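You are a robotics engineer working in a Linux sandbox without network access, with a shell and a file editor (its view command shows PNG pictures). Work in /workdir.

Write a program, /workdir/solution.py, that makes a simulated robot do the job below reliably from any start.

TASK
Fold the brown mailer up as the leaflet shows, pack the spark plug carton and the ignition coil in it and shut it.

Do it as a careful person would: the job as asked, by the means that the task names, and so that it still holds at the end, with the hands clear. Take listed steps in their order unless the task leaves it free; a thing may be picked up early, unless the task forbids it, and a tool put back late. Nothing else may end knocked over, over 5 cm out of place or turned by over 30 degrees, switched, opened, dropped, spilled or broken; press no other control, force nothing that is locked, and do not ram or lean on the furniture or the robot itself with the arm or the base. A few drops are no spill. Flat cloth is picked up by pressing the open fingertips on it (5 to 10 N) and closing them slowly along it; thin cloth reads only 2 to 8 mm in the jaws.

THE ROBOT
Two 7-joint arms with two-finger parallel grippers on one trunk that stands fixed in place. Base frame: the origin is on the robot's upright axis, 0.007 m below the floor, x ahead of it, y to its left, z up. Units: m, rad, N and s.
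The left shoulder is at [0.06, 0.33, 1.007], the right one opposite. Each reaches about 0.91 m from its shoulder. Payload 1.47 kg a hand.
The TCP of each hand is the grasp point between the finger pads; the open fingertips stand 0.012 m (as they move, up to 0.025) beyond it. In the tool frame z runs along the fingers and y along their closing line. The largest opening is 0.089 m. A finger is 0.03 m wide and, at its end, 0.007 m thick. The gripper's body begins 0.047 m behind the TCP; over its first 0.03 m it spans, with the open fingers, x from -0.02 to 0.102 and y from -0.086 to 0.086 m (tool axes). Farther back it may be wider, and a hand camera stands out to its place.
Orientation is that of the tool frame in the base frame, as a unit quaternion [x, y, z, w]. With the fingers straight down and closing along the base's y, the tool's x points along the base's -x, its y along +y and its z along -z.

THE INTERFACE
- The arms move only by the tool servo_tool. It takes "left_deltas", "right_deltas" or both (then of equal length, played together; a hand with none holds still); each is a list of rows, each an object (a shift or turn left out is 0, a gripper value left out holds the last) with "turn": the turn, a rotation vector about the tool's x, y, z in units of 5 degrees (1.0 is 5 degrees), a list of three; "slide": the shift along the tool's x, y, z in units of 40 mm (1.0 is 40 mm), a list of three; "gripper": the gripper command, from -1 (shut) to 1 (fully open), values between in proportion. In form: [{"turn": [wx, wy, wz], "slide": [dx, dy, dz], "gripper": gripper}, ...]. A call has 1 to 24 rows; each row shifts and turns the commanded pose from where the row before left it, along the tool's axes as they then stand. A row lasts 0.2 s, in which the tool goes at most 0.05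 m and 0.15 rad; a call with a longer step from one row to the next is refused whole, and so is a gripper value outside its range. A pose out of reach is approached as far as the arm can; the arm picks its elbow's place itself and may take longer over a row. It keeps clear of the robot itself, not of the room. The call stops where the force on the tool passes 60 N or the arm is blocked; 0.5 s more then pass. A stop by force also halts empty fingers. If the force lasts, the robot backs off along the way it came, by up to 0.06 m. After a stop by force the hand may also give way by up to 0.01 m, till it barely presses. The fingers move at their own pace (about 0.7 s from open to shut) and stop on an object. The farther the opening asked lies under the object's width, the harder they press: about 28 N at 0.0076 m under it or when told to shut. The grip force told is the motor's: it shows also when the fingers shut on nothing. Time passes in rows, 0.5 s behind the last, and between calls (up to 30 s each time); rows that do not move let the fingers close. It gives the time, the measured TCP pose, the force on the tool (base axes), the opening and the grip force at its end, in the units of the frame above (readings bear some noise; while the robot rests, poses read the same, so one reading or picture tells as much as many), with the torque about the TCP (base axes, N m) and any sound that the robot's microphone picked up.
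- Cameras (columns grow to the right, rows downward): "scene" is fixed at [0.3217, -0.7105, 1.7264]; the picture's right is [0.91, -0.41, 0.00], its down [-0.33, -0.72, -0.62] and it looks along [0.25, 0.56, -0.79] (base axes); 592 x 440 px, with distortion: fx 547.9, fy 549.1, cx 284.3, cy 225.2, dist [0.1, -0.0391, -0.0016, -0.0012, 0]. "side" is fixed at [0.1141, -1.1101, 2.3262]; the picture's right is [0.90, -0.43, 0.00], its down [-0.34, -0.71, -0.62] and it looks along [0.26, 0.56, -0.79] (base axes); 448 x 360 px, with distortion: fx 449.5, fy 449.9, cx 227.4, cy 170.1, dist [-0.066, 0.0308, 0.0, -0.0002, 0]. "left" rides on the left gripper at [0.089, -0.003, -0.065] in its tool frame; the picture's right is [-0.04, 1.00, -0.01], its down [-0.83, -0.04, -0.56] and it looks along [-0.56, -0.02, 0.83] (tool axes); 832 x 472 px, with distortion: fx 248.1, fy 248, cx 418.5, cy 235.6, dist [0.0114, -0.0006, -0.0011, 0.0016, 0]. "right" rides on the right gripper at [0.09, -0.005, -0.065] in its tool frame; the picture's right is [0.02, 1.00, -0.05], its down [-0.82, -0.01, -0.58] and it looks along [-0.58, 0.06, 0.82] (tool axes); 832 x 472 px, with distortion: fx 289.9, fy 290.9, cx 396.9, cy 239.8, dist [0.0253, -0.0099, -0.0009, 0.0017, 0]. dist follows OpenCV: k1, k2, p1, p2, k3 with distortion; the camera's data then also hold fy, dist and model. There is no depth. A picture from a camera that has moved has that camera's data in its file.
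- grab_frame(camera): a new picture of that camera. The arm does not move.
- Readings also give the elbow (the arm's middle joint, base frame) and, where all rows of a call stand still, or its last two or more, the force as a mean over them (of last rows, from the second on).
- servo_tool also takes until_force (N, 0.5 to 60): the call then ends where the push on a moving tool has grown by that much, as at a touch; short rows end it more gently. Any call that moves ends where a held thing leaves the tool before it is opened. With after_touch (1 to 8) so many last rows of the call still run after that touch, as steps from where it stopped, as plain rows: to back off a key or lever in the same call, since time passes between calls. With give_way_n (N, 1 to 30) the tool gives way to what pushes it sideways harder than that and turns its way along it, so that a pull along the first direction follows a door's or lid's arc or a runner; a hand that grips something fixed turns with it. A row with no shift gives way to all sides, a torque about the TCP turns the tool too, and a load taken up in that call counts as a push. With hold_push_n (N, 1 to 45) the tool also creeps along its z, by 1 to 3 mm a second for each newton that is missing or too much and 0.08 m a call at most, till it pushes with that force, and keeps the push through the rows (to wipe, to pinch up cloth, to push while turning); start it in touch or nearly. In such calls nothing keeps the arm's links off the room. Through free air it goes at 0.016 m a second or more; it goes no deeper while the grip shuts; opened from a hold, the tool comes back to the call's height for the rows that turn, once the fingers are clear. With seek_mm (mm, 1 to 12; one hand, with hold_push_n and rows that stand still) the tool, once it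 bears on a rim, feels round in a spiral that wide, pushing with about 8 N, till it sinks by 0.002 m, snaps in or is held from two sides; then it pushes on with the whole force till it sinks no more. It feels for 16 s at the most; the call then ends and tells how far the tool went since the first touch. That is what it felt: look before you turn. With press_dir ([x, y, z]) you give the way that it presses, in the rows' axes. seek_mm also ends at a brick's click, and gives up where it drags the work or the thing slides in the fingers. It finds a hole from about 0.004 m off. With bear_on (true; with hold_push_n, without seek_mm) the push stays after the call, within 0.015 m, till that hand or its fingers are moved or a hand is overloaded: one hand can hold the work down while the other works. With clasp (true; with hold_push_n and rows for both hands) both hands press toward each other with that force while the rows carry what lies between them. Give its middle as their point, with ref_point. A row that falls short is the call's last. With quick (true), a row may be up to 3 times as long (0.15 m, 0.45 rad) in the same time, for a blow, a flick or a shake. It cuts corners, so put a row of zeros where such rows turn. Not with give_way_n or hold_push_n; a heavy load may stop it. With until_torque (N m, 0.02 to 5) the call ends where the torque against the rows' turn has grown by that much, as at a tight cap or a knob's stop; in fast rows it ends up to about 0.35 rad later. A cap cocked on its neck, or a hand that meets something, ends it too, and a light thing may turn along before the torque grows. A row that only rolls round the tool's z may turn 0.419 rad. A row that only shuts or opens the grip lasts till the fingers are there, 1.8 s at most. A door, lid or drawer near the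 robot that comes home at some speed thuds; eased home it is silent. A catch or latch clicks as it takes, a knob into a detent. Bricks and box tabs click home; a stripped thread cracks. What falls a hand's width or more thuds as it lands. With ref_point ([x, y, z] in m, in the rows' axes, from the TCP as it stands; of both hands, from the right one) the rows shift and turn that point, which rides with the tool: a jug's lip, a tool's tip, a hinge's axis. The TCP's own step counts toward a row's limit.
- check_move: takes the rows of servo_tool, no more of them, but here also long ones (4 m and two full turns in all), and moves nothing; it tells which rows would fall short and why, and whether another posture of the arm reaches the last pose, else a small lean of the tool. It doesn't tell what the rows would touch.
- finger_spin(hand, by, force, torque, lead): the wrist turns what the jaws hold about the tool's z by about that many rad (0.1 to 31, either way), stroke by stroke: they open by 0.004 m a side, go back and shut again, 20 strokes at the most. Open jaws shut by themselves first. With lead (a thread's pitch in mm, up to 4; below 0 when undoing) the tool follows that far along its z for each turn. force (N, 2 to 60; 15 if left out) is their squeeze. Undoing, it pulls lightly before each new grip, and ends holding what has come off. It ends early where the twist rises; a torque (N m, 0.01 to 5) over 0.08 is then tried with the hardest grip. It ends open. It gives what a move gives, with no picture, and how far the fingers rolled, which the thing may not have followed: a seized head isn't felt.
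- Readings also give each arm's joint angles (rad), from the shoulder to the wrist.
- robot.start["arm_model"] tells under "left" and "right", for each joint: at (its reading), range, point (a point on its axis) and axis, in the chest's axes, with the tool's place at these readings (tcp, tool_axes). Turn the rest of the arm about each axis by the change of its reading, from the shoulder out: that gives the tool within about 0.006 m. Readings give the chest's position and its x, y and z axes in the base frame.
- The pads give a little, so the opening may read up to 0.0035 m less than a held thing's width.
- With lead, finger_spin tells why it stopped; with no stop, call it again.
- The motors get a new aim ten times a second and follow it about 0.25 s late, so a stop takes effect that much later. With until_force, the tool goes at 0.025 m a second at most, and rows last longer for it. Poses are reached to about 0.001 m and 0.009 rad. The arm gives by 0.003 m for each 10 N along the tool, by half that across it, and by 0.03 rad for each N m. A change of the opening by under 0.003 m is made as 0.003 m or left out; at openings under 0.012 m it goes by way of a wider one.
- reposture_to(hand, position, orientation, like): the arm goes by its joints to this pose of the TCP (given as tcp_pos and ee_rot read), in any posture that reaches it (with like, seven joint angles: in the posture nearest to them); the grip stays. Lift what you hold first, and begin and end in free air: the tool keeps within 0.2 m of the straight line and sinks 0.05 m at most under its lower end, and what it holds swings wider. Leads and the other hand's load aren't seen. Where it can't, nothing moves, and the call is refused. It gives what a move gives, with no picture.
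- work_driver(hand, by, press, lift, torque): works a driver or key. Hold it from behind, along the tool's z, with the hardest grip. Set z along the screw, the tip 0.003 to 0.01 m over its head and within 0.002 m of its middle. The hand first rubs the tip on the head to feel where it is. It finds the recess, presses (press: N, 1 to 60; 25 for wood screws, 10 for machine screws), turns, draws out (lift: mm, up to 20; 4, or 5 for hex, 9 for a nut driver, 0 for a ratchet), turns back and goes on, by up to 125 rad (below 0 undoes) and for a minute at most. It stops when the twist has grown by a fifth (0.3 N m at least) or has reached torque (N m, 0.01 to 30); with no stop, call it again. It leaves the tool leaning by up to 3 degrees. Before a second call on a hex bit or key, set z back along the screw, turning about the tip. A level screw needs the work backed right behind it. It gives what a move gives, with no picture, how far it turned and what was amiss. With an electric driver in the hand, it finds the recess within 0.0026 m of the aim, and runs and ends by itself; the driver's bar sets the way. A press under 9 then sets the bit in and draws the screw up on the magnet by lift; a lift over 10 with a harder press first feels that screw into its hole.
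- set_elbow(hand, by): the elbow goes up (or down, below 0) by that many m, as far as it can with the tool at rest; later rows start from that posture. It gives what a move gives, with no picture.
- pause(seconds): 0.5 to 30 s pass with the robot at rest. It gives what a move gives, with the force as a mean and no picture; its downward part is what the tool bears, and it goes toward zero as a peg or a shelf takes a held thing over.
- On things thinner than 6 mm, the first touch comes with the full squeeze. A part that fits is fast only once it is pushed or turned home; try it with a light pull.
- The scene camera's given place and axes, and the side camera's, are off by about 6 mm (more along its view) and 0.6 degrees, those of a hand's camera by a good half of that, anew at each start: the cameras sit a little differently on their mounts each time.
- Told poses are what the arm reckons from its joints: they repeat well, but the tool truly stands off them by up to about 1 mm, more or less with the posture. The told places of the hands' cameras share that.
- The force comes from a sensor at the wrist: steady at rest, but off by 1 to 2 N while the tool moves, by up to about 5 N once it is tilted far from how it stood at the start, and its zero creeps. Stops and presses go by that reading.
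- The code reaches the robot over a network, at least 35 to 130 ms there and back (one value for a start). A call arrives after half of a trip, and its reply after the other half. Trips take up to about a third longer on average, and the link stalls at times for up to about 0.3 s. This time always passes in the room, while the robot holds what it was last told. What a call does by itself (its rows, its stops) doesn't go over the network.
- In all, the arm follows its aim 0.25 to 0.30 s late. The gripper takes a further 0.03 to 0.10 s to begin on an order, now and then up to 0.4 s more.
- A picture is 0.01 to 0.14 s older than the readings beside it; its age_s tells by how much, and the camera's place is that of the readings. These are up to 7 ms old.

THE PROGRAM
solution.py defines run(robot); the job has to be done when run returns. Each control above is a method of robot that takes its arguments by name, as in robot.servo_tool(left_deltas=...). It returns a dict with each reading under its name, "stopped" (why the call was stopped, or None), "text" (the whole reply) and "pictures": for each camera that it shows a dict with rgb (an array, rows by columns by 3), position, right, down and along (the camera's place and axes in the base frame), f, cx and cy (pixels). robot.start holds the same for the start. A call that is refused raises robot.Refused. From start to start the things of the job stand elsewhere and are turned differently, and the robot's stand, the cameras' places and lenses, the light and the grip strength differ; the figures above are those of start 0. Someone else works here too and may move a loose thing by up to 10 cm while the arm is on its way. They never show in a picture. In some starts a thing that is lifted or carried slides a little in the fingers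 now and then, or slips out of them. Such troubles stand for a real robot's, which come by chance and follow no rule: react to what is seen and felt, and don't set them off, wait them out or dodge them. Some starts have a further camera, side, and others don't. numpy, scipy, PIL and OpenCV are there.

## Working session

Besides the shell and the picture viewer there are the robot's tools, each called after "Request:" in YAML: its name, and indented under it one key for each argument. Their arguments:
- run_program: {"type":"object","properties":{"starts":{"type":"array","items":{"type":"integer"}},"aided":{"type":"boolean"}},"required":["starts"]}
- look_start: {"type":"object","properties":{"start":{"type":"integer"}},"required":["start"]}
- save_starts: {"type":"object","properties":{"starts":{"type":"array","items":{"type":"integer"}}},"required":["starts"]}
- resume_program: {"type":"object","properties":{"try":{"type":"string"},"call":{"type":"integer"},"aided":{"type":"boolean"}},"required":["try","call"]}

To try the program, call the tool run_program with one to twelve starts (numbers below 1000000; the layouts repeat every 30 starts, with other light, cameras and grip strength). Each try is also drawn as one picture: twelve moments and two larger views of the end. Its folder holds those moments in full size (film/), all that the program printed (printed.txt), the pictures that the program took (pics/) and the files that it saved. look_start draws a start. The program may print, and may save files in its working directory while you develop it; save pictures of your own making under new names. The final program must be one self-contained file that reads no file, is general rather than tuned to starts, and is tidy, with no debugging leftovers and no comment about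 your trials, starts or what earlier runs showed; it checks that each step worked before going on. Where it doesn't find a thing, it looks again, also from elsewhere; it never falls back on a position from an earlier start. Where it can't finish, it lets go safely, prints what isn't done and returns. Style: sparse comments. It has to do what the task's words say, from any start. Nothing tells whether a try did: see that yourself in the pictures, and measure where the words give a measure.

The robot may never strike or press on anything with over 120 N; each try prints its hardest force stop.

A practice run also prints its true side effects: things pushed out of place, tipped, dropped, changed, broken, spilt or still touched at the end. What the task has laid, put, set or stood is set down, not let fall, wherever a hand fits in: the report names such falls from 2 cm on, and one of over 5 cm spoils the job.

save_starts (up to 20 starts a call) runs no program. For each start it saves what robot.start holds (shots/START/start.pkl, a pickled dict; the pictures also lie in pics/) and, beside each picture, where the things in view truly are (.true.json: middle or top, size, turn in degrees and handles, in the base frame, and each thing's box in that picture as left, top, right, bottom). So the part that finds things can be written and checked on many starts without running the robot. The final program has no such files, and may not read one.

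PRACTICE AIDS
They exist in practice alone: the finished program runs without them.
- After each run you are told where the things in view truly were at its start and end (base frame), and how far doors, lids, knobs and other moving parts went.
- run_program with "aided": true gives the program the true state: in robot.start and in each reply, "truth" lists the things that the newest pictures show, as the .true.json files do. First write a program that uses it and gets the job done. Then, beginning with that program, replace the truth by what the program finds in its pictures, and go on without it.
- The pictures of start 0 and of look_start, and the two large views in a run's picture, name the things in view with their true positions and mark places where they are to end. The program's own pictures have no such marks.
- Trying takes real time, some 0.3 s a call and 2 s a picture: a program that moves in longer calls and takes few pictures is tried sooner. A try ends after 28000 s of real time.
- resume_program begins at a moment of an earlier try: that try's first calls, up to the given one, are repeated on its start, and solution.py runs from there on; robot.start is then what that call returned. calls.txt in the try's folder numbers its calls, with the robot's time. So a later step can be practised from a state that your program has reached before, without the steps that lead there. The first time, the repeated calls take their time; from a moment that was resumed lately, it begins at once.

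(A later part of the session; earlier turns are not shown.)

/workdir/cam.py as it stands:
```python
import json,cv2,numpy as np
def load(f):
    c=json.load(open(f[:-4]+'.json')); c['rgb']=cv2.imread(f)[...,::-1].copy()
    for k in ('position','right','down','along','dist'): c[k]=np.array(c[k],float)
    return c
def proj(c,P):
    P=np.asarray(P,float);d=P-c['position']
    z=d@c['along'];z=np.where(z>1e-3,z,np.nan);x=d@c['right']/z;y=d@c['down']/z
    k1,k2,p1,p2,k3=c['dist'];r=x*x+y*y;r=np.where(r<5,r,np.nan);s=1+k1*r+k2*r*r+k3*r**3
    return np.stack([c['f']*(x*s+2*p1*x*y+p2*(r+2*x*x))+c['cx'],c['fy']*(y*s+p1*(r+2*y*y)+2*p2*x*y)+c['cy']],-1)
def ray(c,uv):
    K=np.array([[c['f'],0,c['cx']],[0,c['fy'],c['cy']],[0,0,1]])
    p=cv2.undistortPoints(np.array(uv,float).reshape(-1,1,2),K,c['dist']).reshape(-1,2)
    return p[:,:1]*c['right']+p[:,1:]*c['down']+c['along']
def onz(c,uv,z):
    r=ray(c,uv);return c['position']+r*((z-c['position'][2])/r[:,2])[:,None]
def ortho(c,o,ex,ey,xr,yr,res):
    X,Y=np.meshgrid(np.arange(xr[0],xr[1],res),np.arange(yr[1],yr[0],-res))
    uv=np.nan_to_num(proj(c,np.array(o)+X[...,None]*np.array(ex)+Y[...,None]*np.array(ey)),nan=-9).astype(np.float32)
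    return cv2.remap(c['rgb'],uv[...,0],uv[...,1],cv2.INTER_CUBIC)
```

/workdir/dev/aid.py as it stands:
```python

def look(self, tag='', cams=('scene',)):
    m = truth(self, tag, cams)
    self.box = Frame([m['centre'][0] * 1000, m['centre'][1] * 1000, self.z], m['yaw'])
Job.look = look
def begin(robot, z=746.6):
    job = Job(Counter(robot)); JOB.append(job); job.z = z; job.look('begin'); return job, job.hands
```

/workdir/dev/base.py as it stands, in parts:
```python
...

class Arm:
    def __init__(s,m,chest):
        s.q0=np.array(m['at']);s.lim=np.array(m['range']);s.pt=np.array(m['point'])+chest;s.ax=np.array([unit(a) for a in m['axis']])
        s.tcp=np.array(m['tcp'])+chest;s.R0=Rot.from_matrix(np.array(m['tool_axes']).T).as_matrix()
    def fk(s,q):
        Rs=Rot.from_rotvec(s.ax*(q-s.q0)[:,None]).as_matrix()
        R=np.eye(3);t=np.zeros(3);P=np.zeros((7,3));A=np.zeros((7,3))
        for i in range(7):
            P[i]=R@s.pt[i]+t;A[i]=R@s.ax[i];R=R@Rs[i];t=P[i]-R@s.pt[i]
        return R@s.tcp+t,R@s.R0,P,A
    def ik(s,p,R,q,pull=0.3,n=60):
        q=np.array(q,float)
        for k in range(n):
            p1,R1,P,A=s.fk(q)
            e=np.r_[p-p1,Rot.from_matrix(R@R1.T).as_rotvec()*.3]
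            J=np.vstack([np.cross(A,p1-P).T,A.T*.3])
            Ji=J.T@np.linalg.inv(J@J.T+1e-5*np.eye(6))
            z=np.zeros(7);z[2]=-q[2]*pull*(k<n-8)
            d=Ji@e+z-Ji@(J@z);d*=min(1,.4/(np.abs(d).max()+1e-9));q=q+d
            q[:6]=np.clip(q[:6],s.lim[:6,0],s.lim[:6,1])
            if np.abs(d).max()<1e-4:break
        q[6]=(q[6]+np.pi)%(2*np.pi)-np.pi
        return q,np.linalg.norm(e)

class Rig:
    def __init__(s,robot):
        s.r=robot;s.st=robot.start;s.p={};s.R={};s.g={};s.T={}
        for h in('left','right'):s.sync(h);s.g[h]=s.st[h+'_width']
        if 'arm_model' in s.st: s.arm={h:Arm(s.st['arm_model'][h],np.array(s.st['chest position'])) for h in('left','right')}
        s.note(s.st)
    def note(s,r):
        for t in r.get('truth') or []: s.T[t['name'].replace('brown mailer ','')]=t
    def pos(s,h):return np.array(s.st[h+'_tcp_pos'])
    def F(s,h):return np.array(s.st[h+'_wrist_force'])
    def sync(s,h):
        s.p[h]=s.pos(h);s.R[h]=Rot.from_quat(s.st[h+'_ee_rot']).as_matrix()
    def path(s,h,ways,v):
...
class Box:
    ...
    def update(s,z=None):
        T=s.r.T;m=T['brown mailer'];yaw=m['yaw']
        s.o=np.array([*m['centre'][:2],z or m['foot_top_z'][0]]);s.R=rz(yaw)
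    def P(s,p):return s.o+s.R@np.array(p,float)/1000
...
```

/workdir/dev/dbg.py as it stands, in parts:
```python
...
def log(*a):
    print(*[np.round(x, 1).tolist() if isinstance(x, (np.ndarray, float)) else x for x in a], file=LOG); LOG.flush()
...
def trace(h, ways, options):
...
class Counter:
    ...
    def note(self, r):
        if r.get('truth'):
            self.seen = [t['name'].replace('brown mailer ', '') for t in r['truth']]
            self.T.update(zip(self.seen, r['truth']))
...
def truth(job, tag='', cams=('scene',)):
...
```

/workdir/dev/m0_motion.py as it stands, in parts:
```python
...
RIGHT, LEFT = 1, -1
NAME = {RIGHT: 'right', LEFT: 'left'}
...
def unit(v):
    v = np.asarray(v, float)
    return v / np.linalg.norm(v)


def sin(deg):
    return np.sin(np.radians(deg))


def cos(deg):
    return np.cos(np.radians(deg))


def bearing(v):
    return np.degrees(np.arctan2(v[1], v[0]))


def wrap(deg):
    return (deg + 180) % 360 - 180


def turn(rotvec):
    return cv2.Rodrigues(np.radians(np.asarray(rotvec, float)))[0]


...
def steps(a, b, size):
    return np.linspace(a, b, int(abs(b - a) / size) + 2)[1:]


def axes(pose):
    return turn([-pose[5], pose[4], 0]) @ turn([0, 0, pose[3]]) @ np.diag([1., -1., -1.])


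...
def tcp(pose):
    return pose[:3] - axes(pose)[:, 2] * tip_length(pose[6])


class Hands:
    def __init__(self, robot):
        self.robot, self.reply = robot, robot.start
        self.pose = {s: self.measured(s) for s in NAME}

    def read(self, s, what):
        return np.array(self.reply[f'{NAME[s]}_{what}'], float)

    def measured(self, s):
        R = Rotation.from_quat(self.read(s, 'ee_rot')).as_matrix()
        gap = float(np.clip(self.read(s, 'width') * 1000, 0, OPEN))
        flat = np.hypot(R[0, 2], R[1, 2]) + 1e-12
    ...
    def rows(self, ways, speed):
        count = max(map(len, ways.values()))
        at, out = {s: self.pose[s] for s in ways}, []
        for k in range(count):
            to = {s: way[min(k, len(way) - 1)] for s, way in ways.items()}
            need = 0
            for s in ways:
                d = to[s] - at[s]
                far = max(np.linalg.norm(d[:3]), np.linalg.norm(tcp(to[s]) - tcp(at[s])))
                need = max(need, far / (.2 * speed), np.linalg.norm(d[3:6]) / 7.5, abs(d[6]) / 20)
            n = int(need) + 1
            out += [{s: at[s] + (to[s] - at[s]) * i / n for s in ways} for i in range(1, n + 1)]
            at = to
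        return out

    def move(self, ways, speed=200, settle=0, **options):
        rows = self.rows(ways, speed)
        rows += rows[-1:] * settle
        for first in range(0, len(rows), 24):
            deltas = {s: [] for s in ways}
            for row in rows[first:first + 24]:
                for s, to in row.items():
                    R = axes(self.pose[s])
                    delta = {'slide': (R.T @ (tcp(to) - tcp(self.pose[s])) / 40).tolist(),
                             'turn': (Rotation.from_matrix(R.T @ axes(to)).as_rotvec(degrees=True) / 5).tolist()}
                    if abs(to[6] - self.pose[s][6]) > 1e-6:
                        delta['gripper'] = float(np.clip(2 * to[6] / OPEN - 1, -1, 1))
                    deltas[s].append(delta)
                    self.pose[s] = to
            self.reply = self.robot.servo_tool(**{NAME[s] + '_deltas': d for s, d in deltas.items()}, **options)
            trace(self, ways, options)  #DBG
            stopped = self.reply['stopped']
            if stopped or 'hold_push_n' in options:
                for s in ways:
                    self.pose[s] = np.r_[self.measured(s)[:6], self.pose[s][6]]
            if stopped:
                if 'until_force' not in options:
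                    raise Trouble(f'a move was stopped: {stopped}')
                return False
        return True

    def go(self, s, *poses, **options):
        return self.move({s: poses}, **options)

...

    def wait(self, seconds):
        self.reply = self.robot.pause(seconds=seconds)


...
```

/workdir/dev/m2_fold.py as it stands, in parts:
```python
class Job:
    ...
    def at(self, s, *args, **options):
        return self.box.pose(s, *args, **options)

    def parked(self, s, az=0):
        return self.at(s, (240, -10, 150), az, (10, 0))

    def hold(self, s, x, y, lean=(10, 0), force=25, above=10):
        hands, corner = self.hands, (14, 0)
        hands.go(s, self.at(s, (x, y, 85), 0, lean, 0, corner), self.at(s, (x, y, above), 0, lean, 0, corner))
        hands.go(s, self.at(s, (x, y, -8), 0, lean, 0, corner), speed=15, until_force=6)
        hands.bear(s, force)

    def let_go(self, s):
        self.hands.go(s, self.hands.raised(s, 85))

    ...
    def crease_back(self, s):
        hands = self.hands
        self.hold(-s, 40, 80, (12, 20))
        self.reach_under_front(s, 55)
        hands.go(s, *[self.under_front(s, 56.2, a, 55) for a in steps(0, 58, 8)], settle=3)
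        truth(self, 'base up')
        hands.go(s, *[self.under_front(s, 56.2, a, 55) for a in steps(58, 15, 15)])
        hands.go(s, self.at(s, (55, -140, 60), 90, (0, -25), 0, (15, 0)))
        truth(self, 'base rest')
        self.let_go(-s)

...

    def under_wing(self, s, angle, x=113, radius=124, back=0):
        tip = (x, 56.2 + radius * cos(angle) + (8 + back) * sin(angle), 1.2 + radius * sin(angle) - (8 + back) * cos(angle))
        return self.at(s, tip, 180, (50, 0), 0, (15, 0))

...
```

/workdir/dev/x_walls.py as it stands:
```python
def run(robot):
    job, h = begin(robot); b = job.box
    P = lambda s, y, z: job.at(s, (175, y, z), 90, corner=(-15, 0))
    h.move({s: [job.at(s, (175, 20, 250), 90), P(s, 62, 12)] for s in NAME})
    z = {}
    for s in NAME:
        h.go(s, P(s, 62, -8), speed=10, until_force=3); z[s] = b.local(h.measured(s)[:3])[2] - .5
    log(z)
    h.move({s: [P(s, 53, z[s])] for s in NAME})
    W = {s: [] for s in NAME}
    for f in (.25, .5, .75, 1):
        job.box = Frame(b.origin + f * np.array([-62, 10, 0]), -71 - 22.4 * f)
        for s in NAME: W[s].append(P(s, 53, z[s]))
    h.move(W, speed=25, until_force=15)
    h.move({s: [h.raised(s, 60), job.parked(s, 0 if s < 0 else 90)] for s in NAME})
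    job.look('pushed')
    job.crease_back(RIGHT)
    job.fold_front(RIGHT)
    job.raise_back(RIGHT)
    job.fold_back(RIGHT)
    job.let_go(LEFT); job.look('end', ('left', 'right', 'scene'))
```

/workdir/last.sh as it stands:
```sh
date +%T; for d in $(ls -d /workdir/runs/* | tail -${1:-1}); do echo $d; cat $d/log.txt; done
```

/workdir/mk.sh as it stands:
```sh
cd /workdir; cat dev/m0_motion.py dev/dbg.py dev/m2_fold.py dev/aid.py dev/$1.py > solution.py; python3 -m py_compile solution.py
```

```bash
cd /workdir && sh last.sh; cat $(ls -d runs/* | tail -1)/trace.txt
```

```text
06:08:52
/workdir/runs/017_start12
begin call 1 t 0.0 [0.568, -0.137, 0.748] -71.0 0 
{1: np.float64(-0.8583963820838107), -1: np.float64(-0.45859111954757736)}
pushed call 10 t 25.1 [0.504, -0.123, 0.748] -93.0 0 
  ! 28.2 ['left hand out of reach, approached as far as the arm can: row 6 (row 6: the arm is stretched; short by 0.01 m and 0.017 rad)']
base up call 17 t 39.8 [0.51, -0.124, 0.748] -93.0 0 
base rest call 20 t 42.9 [0.51, -0.124, 0.748] -93.0 0 
held call 25 t 50.9 [0.51, -0.124, 0.748] -93.0 0 
front over call 30 t 69.8 [0.512, -0.124, 0.748] -92.0 0 fw=147 lfe=-26 rfe=-26
front rest call 32 t 72.2 [0.512, -0.124, 0.748] -92.0 0 fw=87 lfe=-12 rfe=-12
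back up call 35 t 80.7 [0.512, -0.124, 0.748] -92.0 0 fw=87 lfe=-12
back rest call 37 t 82.4 [0.512, -0.124, 0.748] -92.0 0 fw=87 lfe=-12 rfe=-12
held call 42 t 88.3 [0.512, -0.125, 0.748] -92.0 0 lfe=-12
back over call 45 t 103.0 [0.512, -0.125, 0.748] -92.0 0 fw=87 lfe=-12 rfe=-12
back rest call 48 t 108.4 [0.512, -0.125, 0.748] -92.0 0 fw=87 lfe=-12
end call 52 t 109.7 [0.512, -0.125, 0.748] -92.0 0 fw=87 lfe=-12
5.5 r tip 164.3 -2.7 258.0 | err -0.0 0.2 0.2 0 0 -0 | F -0.1 -0.6 0.1 | w 10.4 | q 1.0 0.6 -1.2 1.5 0.5 1.5 -0.9 | el -0.22 
5.5 l tip -181.0 5.6 256.7 | err 0.2 0.1 0.2 0 0 0 | F -0.1 0.1 0.1 | w 9.7 | q 0.5 0.2 0.0 1.6 -0.0 1.3 0.5 | el 0.27 
8.9 r tip 175.5 76.7 12.3 | err 0.5 -0.3 0.3 0 0 -0 | F -0.2 -0.2 -0.2 | w 0.0 | q 0.7 1.1 -1.0 1.4 0.9 1.2 -0.7 | el -0.19 
8.9 l tip -174.6 76.4 12.7 | err 0.4 -0.6 0.7 0 -0 0 | F -0.3 0.0 0.1 | w 0.0 | q 0.5 0.6 -0.0 1.7 0.0 0.8 0.8 | el 0.23 
11.4 r tip 175.0 77.2 -0.4 | err 0.0 0.2 7.6 0 0 -0 | F 0.3 -0.3 0.4 | w 0.0 | q 0.7 1.1 -0.9 1.4 0.9 1.1 -0.7 | el -0.19 STOP
13.8 l tip -174.6 76.7 0.0 | err 0.4 -0.3 8.0 0 -0 0 | F -0.2 0.1 0.5 | w 0.0 | q 0.5 0.7 -0.0 1.7 0.0 0.8 0.8 | el 0.23 STOP
14.7 r tip 175.0 68.0 -0.3 | err -0.0 0.0 0.6 -0 -0 -0 | F 1.0 0.6 1.4 | w 0.0 | q 0.7 1.1 -0.9 1.4 0.9 1.1 -0.7 | el -0.18 
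14.7 l tip -174.9 68.0 0.0 | err 0.1 0.0 0.5 0 -0 0 | F 0.4 1.1 2.2 | w 0.0 | q 0.5 0.6 -0.0 1.7 0.0 0.8 0.8 | el 0.23 
20.1 r tip 171.4 86.2 -0.2 | err -0.2 -0.3 0.7 -0 -0 0 | F -0.2 1.3 3.1 | w 0.0 | q 1.0 0.9 -1.1 2.0 1.0 1.0 -0.6 | el -0.15 
20.1 l tip -179.0 66.6 0.0 | err -1.6 -0.4 0.5 0 -0 -0 | F -2.1 -1.4 3.8 | w 0.0 | q 0.5 0.7 0.0 1.7 -0.0 0.8 0.5 | el 0.23 
21.5 r tip 175.2 67.7 -0.4 | err 0.2 -0.3 0.5 0 -0 0 | F -0.5 1.8 2.4 | w 0.0 | q 1.1 0.8 -1.1 2.0 1.0 0.9 -0.5 | el -0.15 
21.5 l tip -175.6 67.3 -0.1 | err -0.6 -0.7 0.4 0 0 -0 | F -1.7 -0.9 3.0 | w 0.0 | q 0.4 0.7 0.1 1.7 -0.1 0.8 0.5 | el 0.23 
25.1 r tip 238.8 -10.2 149.5 | err -1.2 -0.2 -0.5 -0 -0 0 | F 0.2 0.0 -0.2 | w 0.0 | q 1.5 0.5 -1.8 2.2 0.7 1.2 -0.6 | el -0.21 
25.1 l tip -240.1 -10.8 149.1 | err -0.1 -0.8 -0.9 -0 -0 -0 | F -0.5 0.3 0.0 | w 0.0 | q 0.5 0.1 -0.1 2.1 0.2 0.9 1.8 | el 0.30 
28.2 l tip -36.3 76.5 89.0 | err -10.0 -4.0 76.2 -0 -1 0 | F -0.1 -0.0 0.3 | w 0.0 | q 0.5 1.2 0.0 0.4 0.3 1.7 2.1 | el 0.18 
30.2 l tip -35.3 76.1 70.8 | err -9.0 -4.4 76.0 -0 -1 0 | F -0.0 0.3 0.4 | w 0.0 | q 0.5 1.2 0.0 0.6 0.3 1.6 2.0 | el 0.18 
31.9 l tip -40.7 69.7 43.0 | err -14.4 -10.8 48.2 -0 -1 0 | F 0.1 0.1 0.3 | w 0.0 | q 0.5 1.1 0.0 0.8 0.3 1.4 2.0 | el 0.18 
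34.5 r tip 54.3 -139.5 4.7 | err -0.7 -1.2 -1.3 -0 0 0 | F 0.2 0.7 0.7 | w 0.0 | q 2.5 1.2 -1.4 2.8 1.7 0.8 -0.3 | el -0.13 
37.0 r tip 54.5 -115.5 -19.6 | err -0.5 -0.2 -0.6 -0 0 0 | F 0.4 0.7 0.3 | w 0.0 | q 2.4 1.3 -1.3 2.7 1.9 0.8 -0.4 | el -0.10 
39.8 r tip 54.0 -47.2 125.2 | err -1.0 -0.5 -0.8 0 0 0 | F 0.1 0.2 0.1 | w 0.0 | q 2.0 1.0 -1.8 2.3 1.0 1.2 -0.3 | el -0.09 
41.9 r tip 54.3 -113.7 23.5 | err -0.7 -0.8 -0.6 -0 -0 0 | F 0.4 0.4 0.3 | w 0.0 | q 2.5 1.2 -1.5 2.8 1.7 0.8 -0.3 | el -0.11 
42.9 r tip 54.5 -154.4 53.0 | err -0.5 -0.8 -0.6 -0 -0 0 | F 1.0 0.8 0.0 | w 0.0 | q 2.7 1.2 -1.6 2.9 1.5 0.8 -0.1 | el -0.17 
44.4 l tip -43.4 66.5 113.4 | err -2.7 -3.2 -14.6 0 -0 0 | F 0.2 0.3 0.1 | w 0.0 | q 0.5 1.0 0.0 0.7 0.3 1.6 2.0 | el 0.19 
46.9 l tip -34.2 10.7 24.5 | err -2.8 -3.3 -13.9 -0 0 -0 | F 0.1 0.0 0.0 | w 0.0 | q 0.7 0.6 -0.0 1.7 0.3 0.7 1.9 | el 0.19 
49.3 l tip -33.6 11.2 6.0 | err -2.2 -2.8 10.6 -0 0 -0 | F -0.2 -0.0 0.7 | w 0.0 | q 0.7 0.7 -0.0 1.7 0.4 0.6 1.9 | el 0.19 STOP
50.9 l tip -33.6 11.3 5.6 | err 0.0 0.1 -0.4 -0 -1 0 | F -3.0 -5.5 27.3 | w 0.0 | q 0.7 0.6 -0.0 1.8 0.4 0.6 1.9 | el 0.19 
52.6 r tip 38.8 -139.7 4.2 | err -1.2 -1.4 -1.7 -0 -0 0 | F 0.3 0.8 0.3 | w 0.0 | q 2.5 1.2 -1.4 2.8 1.7 0.7 -0.3 | el -0.13 
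55.1 r tip 39.3 -116.8 -20.0 | err -0.7 -1.6 -1.0 -0 0 0 | F 0.2 -1.4 0.4 | w 0.0 | q 2.4 1.2 -1.3 2.7 1.8 0.7 -0.4 | el -0.10 
59.2 r tip 38.7 -38.8 24.8 | err -1.3 -2.5 4.2 -0 -0 -0 | F 0.9 -7.0 10.0 | w 0.0 | q 1.7 1.0 -1.5 2.2 1.2 1.2 -0.4 | el -0.07 
72.2 r tip 38.9 -101.9 89.5 | err -1.1 -1.9 -0.5 -0 -0 -0 | F -0.1 -0.2 -0.2 | w 0.0 | q 2.1 1.0 -1.8 2.4 1.1 1.3 -0.3 | el -0.09 
77.5 r tip 158.4 174.7 21.3 | err -1.3 -1.4 -1.2 -0 -0 0 | F 1.0 0.2 -1.9 | w 0.0 | q 0.2 1.0 -0.6 1.4 1.4 1.5 -2.4 | el -0.31 
80.7 r tip 121.5 94.9 106.9 | err -1.2 -1.1 -0.5 -0 -0 0 | F 1.1 1.0 -1.4 | w 0.0 | q 0.4 0.6 -0.8 1.8 1.2 1.5 -2.4 | el -0.28 
82.4 r tip 122.0 170.7 34.6 | err -0.7 -1.3 -0.3 0 -0 -0 | F 1.3 0.8 -1.0 | w 0.0 | q 0.2 0.9 -0.6 1.5 1.4 1.5 -2.4 | el -0.30 
83.7 l tip -37.9 0.7 69.2 | err -3.7 -4.6 -21.4 0 1 -0 | F 0.0 -0.4 -0.9 | w 0.0 | q 0.7 0.5 -0.0 1.8 0.3 0.7 2.0 | el 0.20 
85.5 l tip -170.8 11.7 4.8 | err -4.5 -3.3 -8.2 0 0 -0 | F -4.7 -8.3 22.6 | w 0.0 | q 0.6 0.5 -0.1 2.0 0.4 0.6 1.7 | el 0.24 
86.7 l tip -171.1 11.7 5.1 | err -4.8 -3.3 10.2 0 0 -1 | F -0.9 -0.8 4.0 | w 0.0 | q 0.6 0.5 -0.1 2.0 0.4 0.6 1.7 | el 0.24 STOP
88.3 l tip -171.0 11.6 4.6 | err 0.1 -0.1 -0.5 -0 -0 0 | F -2.9 -5.5 28.6 | w 0.0 | q 0.6 0.5 -0.1 2.0 0.4 0.6 1.7 | el 0.24 
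92.4 r tip 61.7 -12.6 57.6 | err -0.9 -2.1 -0.6 0 0 0 | F 1.2 0.5 -1.6 | w 0.0 | q 0.6 0.4 -0.7 2.3 1.3 1.2 -2.5 | el -0.27 
106.3 r tip 122.3 117.1 96.7 | err -0.4 -1.3 -0.5 0 0 0 | F 1.1 0.7 -1.7 | w 0.0 | q 0.3 0.7 -0.7 1.7 1.3 1.5 -2.4 | el -0.29 
108.4 r tip 237.8 129.0 108.9 | err -2.2 -1.0 -1.1 0 0 0 | F 1.2 0.4 -1.6 | w 0.0 | q 0.1 0.8 -0.7 1.5 1.2 1.7 -2.4 | el -0.34 
109.7 l tip -173.6 7.1 72.5 | err -1.9 -5.5 -17.2 0 1 0 | F 0.2 0.0 -0.3 | w 0.0 | q 0.6 0.3 -0.1 2.0 0.3 0.8 1.8 | el 0.25 
```

```bash
cd /workdir && cat > /tmp/o.py <<'E'
import sys;sys.path.insert(0,'/workdir')
from cam import *
out=[]
for s in map(int,sys.argv[1:]):
    T={t['name']:t for c in ('scene','left','right') for t in json.load(open(f'/workdir/shots/{s}/pics/000_{c}.true.json'))['things']}
    z=T['brown mailer']['foot_top_z'][0]
    c=load(f'/workdir/shots/{s}/pics/000_left.png')
    im=ortho(c,[0,0,z],[0,-1,0],[1,0,0],(-.7,.7),(.1,1.1),.002)[...,::-1].copy()
    for x in np.arange(.2,1.1,.1):
        cv2.line(im,(0,int((1.1-x)/.002)),(700,int((1.1-x)/.002)),(0,255,0),1);cv2.putText(im,'%.1f'%x,(0,int((1.1-x)/.002)),0,.4,(0,0,255))
    cv2.line(im,(350,0),(350,500),(0,255,0),1)
    sc=cv2.resize(cv2.imread(f'/workdir/shots/{s}/pics/000_scene.png'),(670,500))
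    out.append(np.hstack([im[:500],sc]))
cv2.imwrite('/workdir/pics/a.png',np.vstack(out))
E
python3 /tmp/o.py 7 23
```

```text
(no output)
```

View /workdir/pics/a.png

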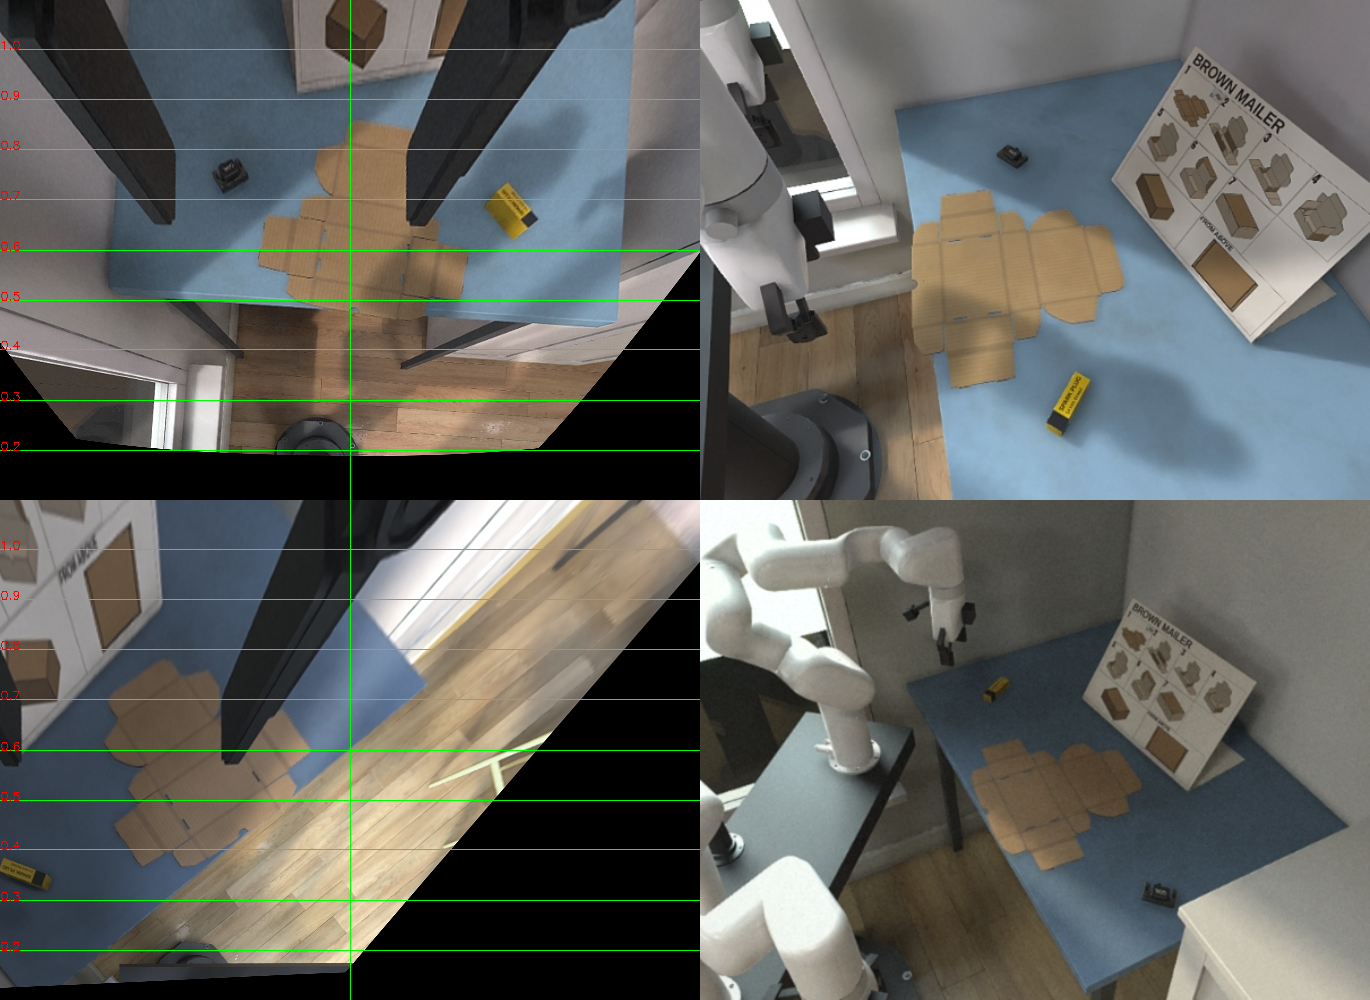

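```bash
cd /workdir && python3 - <<'E'
p='dev/m0_motion.py';t=open(p).read()
t=t.replace('''class Hands:
    def __init__(self, robot):
        self.robot, self.reply = robot, robot.start
''','''class Arm:
    def __init__(self, model, chest):
        self.at, self.range = np.array(model['at']), np.array(model['range'])
        self.points = np.array(model['point']) + chest
        self.axis = np.array([unit(a) for a in model['axis']])
        self.tcp = np.array(model['tcp']) + chest
        self.tool = Rotation.from_matrix(np.array(model['tool_axes']).T).as_matrix()

    def forward(self, q):
        turns = Rotation.from_rotvec(self.axis * (q - self.at)[:, None]).as_matrix()
        R, shift, points, axis = np.eye(3), np.zeros(3), np.zeros((7, 3)), np.zeros((7, 3))
        for i in range(7):
            points[i], axis[i] = R @ self.points[i] + shift, R @ self.axis[i]
            R = R @ turns[i]
            shift = points[i] - R @ self.points[i]
        return R @ self.tcp + shift, R @ self.tool, points, axis

    def joints(self, pose):
        """Joint angles for a pose, with the elbow straight up."""
        goal, R = tcp(pose) / 1000, axes(pose)
        q = np.array([np.radians(bearing(goal - self.points[0])), 0, 0, 2, 0, 1.1, 0])
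        for _ in range(40):
            p, tool, points, axis = self.forward(q)
            error = np.r_[goal - p, .3 * Rotation.from_matrix(R @ tool.T).as_rotvec()]
            J = np.vstack([np.cross(axis, p - points).T, .3 * axis.T]) * [1, 1, 0, 1, 1, 1, 1]
            step = J.T @ np.linalg.solve(J @ J.T + 1e-5 * np.eye(6), error)
            q += step * min(1, .4 / (abs(step).max() + 1e-9))
        q[6] = np.radians(wrap(np.degrees(q[6])))
        return np.clip(q, *self.range.T)


class Hands:
    def __init__(self, robot):
        self.robot, self.reply = robot, robot.start
        self.arm = {s: Arm(self.reply['arm_model'][NAME[s]], self.reply['chest position']) for s in NAME}
''')
t=t.replace('''            if stopped or 'hold_push_n' in options:
                for s in ways:
                    self.pose[s] = np.r_[self.measured(s)[:6], self.pose[s][6]]
''','''            for s in ways:
                self.track(s, stopped, options)
''')
t=t.replace('''    def go(self, s, *poses''','''    def track(self, s, stopped, options):
        """Rows are relative, so the pose last commanded has to be kept known."""
        error = np.r_[(self.measured(s) - self.pose[s])[:6], 0]
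        free = np.linalg.norm(self.read(s, 'wrist_force')) < 3.5
        if stopped or free and np.linalg.norm(error) > 2.5:
            self.pose[s] = self.pose[s] + error
        elif 'hold_push_n' in options:
            self.pose[s] = self.pose[s] + error - np.r_[self.read(s, 'wrist_force') * [.15, .15, .3], 0, 0, 0, 0]

    def reposture(self, s, pose):
        pose = np.r_[pose[:6], self.pose[s][6]]
        self.reply = self.robot.reposture_to(
            hand=NAME[s], position=(tcp(pose) / 1000).tolist(), like=self.arm[s].joints(pose).tolist(),
            orientation=Rotation.from_matrix(axes(pose)).as_quat().tolist())
        self.pose[s] = pose
        trace(self, [s], {})  #DBG
        self.track(s, None, {})

    def go(self, s, *poses''')
open(p,'w').write(t)
p='dev/m2_fold.py';t=open(p).read()
t=t.replace("self.hold(-s, 40, 80, (12, 20))","self.hold(-s, 40, 78, (18, 4))")
open(p,'w').write(t)
p='dev/x_walls.py';t=open(p).read()
t=t.replace("    h.move({s: [job.at(s, (175, 20, 250), 90), P(s, 62, 12)] for s in NAME})","    for s in NAME: h.reposture(s, job.at(s, (175, -20, 230), 90))\n    h.move({s: [P(s, 62, 100), P(s, 62, 12)] for s in NAME})")
t=t.replace("[-62, 10, 0]), -71 - 22.4 * f","[-62, 8, 0]), -100 + 7 * f")
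open(p,'w').write(t)
E
sed -i 's/z=746.6/z=738.2/' dev/aid.py; sh mk.sh x_walls
```

```text
(no output)
```

Request:
run_program:
  starts: [7]
  aided: true

```text
start 7: the program ran to its end; ended at 111 s after 52 calls; force stops 0; side effects: rt box hangs over the edge; picture: runs/018_start7/film.png
truly, at the start (base frame, m): brown mailer middle [0.593, -0.028, 0.739], turned -100.0 degrees; spark plug carton middle [0.674, -0.309, 0.752], turned 40.0 degrees; brown mailer inside top [0.597, -0.029, 0.741], turned -100.0 degrees; ignition coil middle [0.748, 0.234, 0.75], turned 121.0 degrees; brown mailer left front ear middle [0.531, 0.095, 0.739], turned to -0.0 degrees (shut 90.0, open 0.0); brown mailer right front ear middle [0.494, -0.124, 0.739], turned to -0.0 degrees (shut 90.0, open 0.0); brown mailer front wall middle [0.511, -0.014, 0.739], turned to -0.0 degrees (shut 90.0, open 0.0); brown mailer right inner wall middle [0.564, -0.202, 0.739], turned to 0.0 degrees (shut 90.0, open 0.0); brown mailer right wall top middle [0.569, -0.173, 0.739], turned to 0.0 degrees (shut 90.0, open 0.0); brown mailer right outer wall middle [0.574, -0.144, 0.739], turned to -0.0 degrees (shut 90.0, open 0.0); brown mailer left outer wall middle [0.613, 0.087, 0.739], turned to -0.0 degrees (shut 90.0, open 0.0); brown mailer left wall top middle [0.618, 0.117, 0.739], turned to 0.0 degrees (shut 90.0, open 0.0); brown mailer left inner wall middle [0.623, 0.146, 0.739], turned to 0.0 degrees (shut 90.0, open 0.0); brown mailer right back ear middle [0.656, -0.152, 0.739], turned to 0.0 degrees (shut 90.0, open 0.0)
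truly, at the end (base frame, m): brown mailer middle [0.531, -0.024, 0.739], turned -92.0 degrees; spark plug carton middle [0.674, -0.309, 0.752], turned 40.0 degrees; brown mailer inside top [0.535, -0.024, 0.741], turned -92.0 degrees; ignition coil middle [0.748, 0.234, 0.75], turned 121.0 degrees; brown mailer left inner wall middle [0.538, 0.153, 0.739], turned to 0.3 degrees (shut 90.0, open 0.0); brown mailer left wall top middle [0.537, 0.123, 0.739], turned to -0.3 degrees (shut 90.0, open 0.0); brown mailer left outer wall middle [0.535, 0.093, 0.739], turned to 0.0 degrees (shut 90.0, open 0.0); brown mailer left back ear middle [0.612, 0.085, 0.755], turned to -0.5 degrees (shut 90.0, open 0.0); brown mailer left front ear middle [0.472, 0.089, 0.765], turned to -12.7 degrees (shut 90.0, open 0.0); brown mailer left lid wing middle [0.679, 0.071, 0.808], turned to -1.2 degrees (shut 90.0, open 0.0); brown mailer right lid wing middle [0.663, -0.124, 0.819], turned to 41.5 degrees (shut 90.0, open 0.0); brown mailer right back ear middle [0.604, -0.138, 0.755], turned to 0.0 degrees (shut 90.0, open 0.0); brown mailer right inner wall middle [0.525, -0.201, 0.74], turned to 0.0 degrees (shut 90.0, open 0.0); brown mailer back wall middle [0.609, -0.027, 0.756], turned to 38.2 degrees (shut 90.0, open 0.0); brown mailer front wall middle [0.474, -0.022, 0.766], turned to 87.4 degrees (shut 90.0, open 0.0); brown mailer right wall top middle [0.526, -0.171, 0.74], turned to 0.0 degrees (shut 90.0, open 0.0)
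truly, parts that move: brown mailer left front ear turns from 90 (shut) to 0 (open) degrees: -0 at the start, -27.5 to -0 on the way, -12.7 at the end; brown mailer right front ear turns from 90 (shut) to 0 (open) degrees: -0 at the start, -27.5 to -0 on the way, -12.7 at the end; brown mailer front wall turns from 90 (shut) to 0 (open) degrees: -0 at the start, -0.2 to 147.2 on the way, 87.4 at the end; brown mailer right inner wall turns from 90 (shut) to 0 (open) degrees: 0 at the start, 0 to 0 on the way, 0 at the end; brown mailer right wall top turns from 90 (shut) to 0 (open) degrees: 0 at the start, 0 to 0 on the way, 0 at the end; brown mailer right outer wall turns from 90 (shut) to 0 (open) degrees: -0 at the start, -0 to 0.7 on the way, 0.1 at the end; brown mailer left outer wall turns from 90 (shut) to 0 (open) degrees: -0 at the start, -0 to 0.8 on the way, 0 at the end; brown mailer left wall top turns from 90 (shut) to 0 (open) degrees: 0 at the start, -0.3 to 0 on the way, -0.3 at the end
```

```bash
cd /workdir && sh last.sh; cat $(ls -d runs/* | tail -1)/trace.txt
```

```text
06:14:26
/workdir/runs/018_start7
begin call 1 t 0.0 [0.593, -0.028, 0.739] -100.0 0 
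{1: np.float64(-0.4583962213473569), -1: np.float64(-1.1585423901856302)}
pushed call 10 t 24.3 [0.529, -0.023, 0.739] -93.0 0 
base up call 17 t 38.4 [0.554, -0.025, 0.785] -93.0 55 bw=55 fw=6 lbe=1 low=1 row=1
base rest call 20 t 41.7 [0.534, -0.024, 0.76] -93.0 22 bw=22 fw=1 lbe=1 low=1 row=1
held call 25 t 49.9 [0.531, -0.024, 0.739] -93.0 0 bw=20 fw=1 lbe=1 low=1 row=1
front over call 30 t 68.8 [0.533, -0.025, 0.739] -92.0 0 bw=20 fw=147 lbe=1 lfe=-28 rfe=-28
front rest call 32 t 71.2 [0.533, -0.025, 0.739] -92.0 0 bw=20 fw=87 lbe=1 lfe=-13 rfe=-13
back up call 35 t 81.1 [0.533, -0.025, 0.739] -92.0 0 bw=68 fw=87 l=8 lbe=1 lfe=-13 rlw=10
back rest call 37 t 82.8 [0.533, -0.025, 0.739] -92.0 0 bw=30 fw=87 l=1 lbe=1 lfe=-13 rlw=1
held call 42 t 89.4 [0.531, -0.024, 0.739] -92.0 0 bw=29 lbe=1 lfe=-13 rlw=1
back over call 45 t 104.2 [0.531, -0.024, 0.739] -92.0 0 bw=38 fw=87 lfe=-13 rfe=-13
back rest call 48 t 109.5 [0.531, -0.024, 0.739] -92.0 0 bw=38 fw=87 lfe=-13 llw=-1 rlw=42
end call 52 t 110.8 [0.531, -0.024, 0.739] -92.0 0 bw=38 fw=87 lfe=-13 llw=-1 rlw=42
4.0 r tip 174.8 -19.8 230.4 | err -0.2 0.2 0.4 0 0 -0 | F 0.0 0.3 0.1 | w 88.7 | q 0.3 0.1 -0.0 1.9 0.0 1.2 0.4 | el -0.31 
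7.7 l tip -175.1 -19.5 229.8 | err -0.1 0.5 -0.2 0 0 -0 | F -0.3 -0.2 0.0 | w 88.7 | q 0.3 0.3 -0.0 1.6 0.0 1.2 0.1 | el 0.28 
10.1 r tip 175.2 77.2 11.9 | err 0.2 0.2 -0.1 -0 0 0 | F -0.0 0.1 -0.1 | w 0.0 | q 0.2 0.6 -0.0 1.7 0.0 0.8 0.4 | el -0.28 
10.1 l tip -175.4 77.0 12.1 | err -0.4 -0.0 0.1 0 0 -0 | F 0.1 -0.4 -0.1 | w 0.0 | q 0.3 0.9 -0.0 1.2 0.0 1.0 0.1 | el 0.25 
12.5 r tip 175.2 76.9 0.0 | err 0.2 -0.1 8.0 -0 0 0 | F -0.1 -0.1 0.6 | w 0.0 | q 0.2 0.7 -0.0 1.7 0.0 0.8 0.4 | el -0.28 STOP
15.0 l tip -175.4 77.4 -0.7 | err -0.4 0.4 7.3 0 0 -0 | F 0.0 -0.1 0.8 | w 0.0 | q 0.3 0.9 -0.0 1.2 0.0 1.0 0.1 | el 0.25 STOP
16.0 r tip 174.9 68.6 0.3 | err -0.1 0.6 0.8 -0 0 0 | F -0.1 0.3 0.0 | w 0.0 | q 0.2 0.6 -0.0 1.8 0.0 0.7 0.4 | el -0.28 
16.0 l tip -175.0 68.0 -0.6 | err -0.0 -0.0 0.6 0 0 -0 | F -0.3 0.2 1.5 | w 0.0 | q 0.3 0.9 -0.0 1.3 0.0 0.9 0.1 | el 0.25 
20.6 r tip 175.1 67.8 0.1 | err 0.1 -0.2 0.6 0 -0 0 | F 0.6 1.2 1.3 | w 0.0 | q 0.2 0.5 -0.0 1.9 0.0 0.7 0.3 | el -0.28 
20.6 l tip -175.1 68.1 -0.5 | err -0.1 0.1 0.7 0 -0 0 | F 0.2 1.7 3.0 | w 0.0 | q 0.3 0.6 -0.0 1.8 0.0 0.7 0.2 | el 0.26 
24.3 r tip 239.9 -10.6 149.8 | err -0.1 -0.6 -0.2 0 0 0 | F -0.0 0.2 0.1 | w 0.0 | q 0.1 -0.0 -0.0 2.2 0.2 0.9 -0.0 | el -0.33 
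24.3 l tip -240.4 -10.4 149.3 | err -0.4 -0.4 -0.7 -0 -0 -0 | F 0.5 0.1 -0.1 | w 0.0 | q 0.4 0.1 -0.2 2.1 0.2 0.9 1.5 | el 0.31 
26.9 l tip -26.4 77.3 13.9 | err 0.3 -0.8 -0.4 -0 0 -0 | F -0.3 -0.2 -0.8 | w 0.0 | q 0.5 0.8 -0.0 1.5 0.5 0.8 1.7 | el 0.22 
28.8 l tip -26.3 77.8 6.6 | err 0.4 -0.3 10.3 -0 0 -0 | F 0.1 0.0 0.8 | w 0.0 | q 0.5 0.8 -0.0 1.5 0.5 0.8 1.7 | el 0.22 STOP
30.4 l tip -26.6 78.0 6.2 | err -0.3 0.1 -0.4 -0 -1 0 | F -0.6 -5.4 26.3 | w 0.0 | q 0.5 0.8 -0.0 1.5 0.5 0.8 1.6 | el 0.22 
33.0 r tip 54.1 -139.8 6.7 | err -0.9 -1.6 0.7 -0 0 0 | F 0.3 -0.1 0.0 | w 0.0 | q -0.1 0.2 0.8 2.6 -1.4 0.4 2.0 | el -0.30 
35.6 r tip 55.6 -117.5 -19.1 | err 0.6 -2.2 -0.1 -0 0 0 | F 0.6 -1.4 0.2 | w 0.0 | q -0.0 0.4 0.7 2.5 -1.6 0.5 2.1 | el -0.30 
38.4 r tip 54.9 -48.6 126.8 | err -0.1 -1.9 0.8 0 0 -0 | F -0.1 -1.5 1.0 | w 0.0 | q -0.3 0.2 0.9 2.2 -0.2 0.8 0.8 | el -0.31 
40.5 r tip 55.0 -115.1 24.4 | err 0.0 -2.2 0.3 -0 0 -0 | F 0.4 0.3 0.2 | w 0.0 | q -0.1 0.2 0.7 2.5 -1.3 0.4 1.9 | el -0.30 
41.7 r tip 55.1 -155.2 54.2 | err 0.1 -1.6 0.5 -0 0 0 | F 0.3 0.2 -0.1 | w 0.0 | q -0.0 -0.1 0.8 2.7 -0.9 0.3 1.7 | el -0.29 
43.2 l tip -29.8 73.7 70.9 | err -3.3 -5.1 -12.3 0 1 -0 | F 0.2 -0.2 0.0 | w 0.0 | q 0.5 0.7 -0.1 1.5 0.4 0.9 1.7 | el 0.23 
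44.8 l tip -30.7 13.9 38.1 | err 0.7 -0.1 -0.3 0 -0 0 | F -0.1 0.2 -0.1 | w 0.0 | q 0.6 0.5 -0.1 1.9 0.4 0.7 1.7 | el 0.23 
48.3 l tip -30.6 14.4 5.6 | err 0.8 0.4 10.2 0 -0 0 | F -0.2 0.2 0.6 | w 0.0 | q 0.6 0.6 -0.0 1.9 0.4 0.6 1.7 | el 0.22 STOP
49.9 l tip -30.7 14.3 4.9 | err -0.1 -0.1 -0.7 -0 -1 0 | F -2.4 -4.7 26.4 | w 0.0 | q 0.6 0.6 -0.0 1.9 0.4 0.6 1.7 | el 0.22 
51.6 r tip 38.9 -139.7 6.6 | err -1.1 -1.5 0.6 -0 0 -0 | F 0.4 0.2 0.0 | w 0.0 | q 0.0 0.3 0.7 2.5 -1.4 0.5 2.0 | el -0.29 
54.1 r tip 39.9 -117.8 -19.2 | err -0.1 -2.5 -0.2 -0 0 0 | F 0.1 -2.4 0.1 | w 0.0 | q 0.0 0.4 0.6 2.4 -1.5 0.5 2.1 | el -0.29 
58.2 r tip 39.4 -36.9 25.6 | err -0.6 -0.5 5.0 -0 -0 -0 | F 1.9 -6.7 10.3 | w 0.0 | q -0.3 0.6 0.9 2.1 -0.6 0.8 1.0 | el -0.34 
71.2 r tip 40.1 -99.7 90.6 | err 0.1 0.3 0.6 -0 -0 -0 | F -0.0 0.2 -0.2 | w 0.0 | q -0.5 0.3 1.1 2.2 -0.4 0.8 1.0 | el -0.34 
77.1 r tip 160.3 177.5 23.3 | err 0.6 1.4 0.8 -0 0 -0 | F 0.7 0.1 -0.1 | w 0.0 | q -0.8 1.5 1.3 1.4 -0.5 0.9 -1.4 | el -0.51 
81.1 r tip 123.2 97.9 107.7 | err 0.5 1.9 0.3 -0 0 -0 | F 1.4 1.2 -0.1 | w 0.0 | q -1.0 1.3 1.4 1.9 -0.5 0.8 -1.2 | el -0.55 
82.8 r tip 122.3 173.3 35.3 | err -0.3 1.3 0.4 -0 0 -0 | F 0.5 0.1 -0.1 | w 0.0 | q -0.8 1.5 1.3 1.5 -0.5 0.9 -1.4 | el -0.50 
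84.1 l tip -34.9 7.9 71.1 | err -3.6 -5.0 -10.9 0 1 -0 | F 0.0 -0.2 -0.2 | w 0.0 | q 0.6 0.4 -0.1 1.9 0.4 0.7 1.8 | el 0.24 
86.0 l tip -166.1 16.2 13.1 | err 0.2 1.2 0.2 -0 0 0 | F -0.2 -0.2 0.4 | w 0.0 | q 0.4 0.5 -0.1 2.0 0.4 0.6 1.5 | el 0.26 
87.8 l tip -165.6 16.2 4.9 | err 0.7 1.2 10.0 -0 0 0 | F -0.1 -0.9 1.0 | w 0.0 | q 0.4 0.5 -0.1 2.0 0.4 0.6 1.5 | el 0.26 STOP
89.4 l tip -165.6 16.4 4.4 | err -0.0 0.2 -0.5 0 -1 -0 | F -0.3 -6.8 28.1 | w 0.0 | q 0.4 0.5 -0.1 2.1 0.5 0.6 1.5 | el 0.26 
93.5 r tip 63.2 -9.4 59.5 | err 0.5 1.1 1.3 -0 -0 -0 | F 0.8 0.2 -0.3 | w 0.0 | q -1.1 1.2 1.3 2.3 -0.6 0.4 -1.1 | el -0.56 
107.5 r tip 123.0 118.9 97.6 | err 0.4 0.5 0.4 0 0 -0 | F 0.3 0.6 0.0 | w 0.0 | q -1.0 1.3 1.3 1.7 -0.5 0.8 -1.3 | el -0.54 
109.5 r tip 238.7 131.4 111.0 | err -1.3 1.4 1.0 -0 0 -0 | F 0.6 0.3 -0.1 | w 0.0 | q -1.1 1.3 1.4 1.6 -0.5 1.1 -1.4 | el -0.56 
110.8 l tip -167.1 14.9 71.9 | err -1.9 -5.5 -9.1 0 1 0 | F 0.2 -0.6 -0.2 | w 0.0 | q 0.4 0.3 -0.2 2.0 0.4 0.8 1.5 | el 0.28 
```

```bash
cd /workdir
python3 - <<'E'
p='dev/m0_motion.py';t=open(p).read()
t=t.replace('''    def wait(self''','''    def elbow_up(self, s):
        if abs(self.read(s, 'joint angles')[2]) > .35:
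            self.reply = self.robot.set_elbow(hand=NAME[s], by=.3)
            trace(self, [s], {})  #DBG

    def wait(self''')
t+='''    def against(self, s, point, normal, az=0, lean=(0, 0)):
        """The pose in which the shut fingertips just touch a face."""
        pose = self.pose(s, point, az, lean)
        normal = turn([0, 0, self.yaw]) @ unit([s * normal[0], normal[1], normal[2]])
        pose[:3] += normal * (abs(normal @ axes(pose)) @ [13.7, 4.2, -2.3] + 2.3)
        return pose

'''
open(p,'w').write(t)
p='dev/m2_fold.py';t=open(p).read()
t=t[:t.index('    def under_wing')]
t+='''    def on_back(self, s, angle, x=74, radius=195, off=8, az=180, lean=(48, -14)):
        along, normal = np.array([0, cos(angle), sin(angle)]), np.array([0, sin(angle), -cos(angle)])
        return self.box.against(s, [x, 56.2, 1.2] + radius * along + off * normal, normal, az, lean)

    def raise_back(self, s):
        hands = self.hands
        hands.go(s, self.parked(s, 180))
        hands.elbow_up(s)
        hands.go(s, self.at(s, (160, 200, 130), 180, (48, -14)), self.on_back(s, 18, 125, 200))
        hands.go(s, self.on_back(s, 18), *[self.on_back(s, a) for a in steps(18, 84, 8)], speed=120, settle=3)
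        truth(self, 'back up')
        hands.go(s, *[self.on_back(s, a) for a in steps(84, 28, 12)])
        truth(self, 'back rest')
        self.let_go(-s)
        self.hold(-s, 180, 15, (12, 0))

    def fold_back(self, s, top=152):
        hands = self.hands
        self.look('held')
        hands.go(s, *[self.on_back(s, a) for a in steps(28, 120, 8)], speed=150)
        truth(self, 'b120')
        hands.go(s, self.on_back(s, 135, 50, 150, 2, 180, (35, 0)), self.on_back(s, 135, 40, 100, 1, 90, (5, 5)),
                 self.on_back(s, 135, 40, 45, 1, 90, (0, 5)))
        truth(self, 'b135')
        hands.go(s, self.on_back(s, top, 40, 30, 1, 90, (0, 5)), speed=40)
        hands.wait(10)
        truth(self, 'back over')
        hands.go(s, self.on_back(s, 120, 40, 40, 1, 90, (0, 5)), self.at(s, (60, 135, 50), 90, (15, 0)), speed=80)
        hands.go(s, self.at(s, (220, 135, 110), 90, (15, 0)))
        truth(self, 'back rest')
'''
open(p,'w').write(t)
E
cat > dev/x_back.py <<'E'
def run(robot):
    job, h = begin(robot)
    job.raise_back(RIGHT)
    job.fold_back(RIGHT)
    h.go(RIGHT, job.parked(RIGHT, 90)); job.look('end', ('left', 'right', 'scene'))
E
sh mk.sh x_back
cat > last.sh <<'E'
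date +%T; for d in $(ls -d /workdir/runs/* | tail -${1:-1}); do echo $d; cat $d/log.txt; [ -z "$1" ] && cat $d/trace.txt; done; true
E
```

```text
(no output)
```

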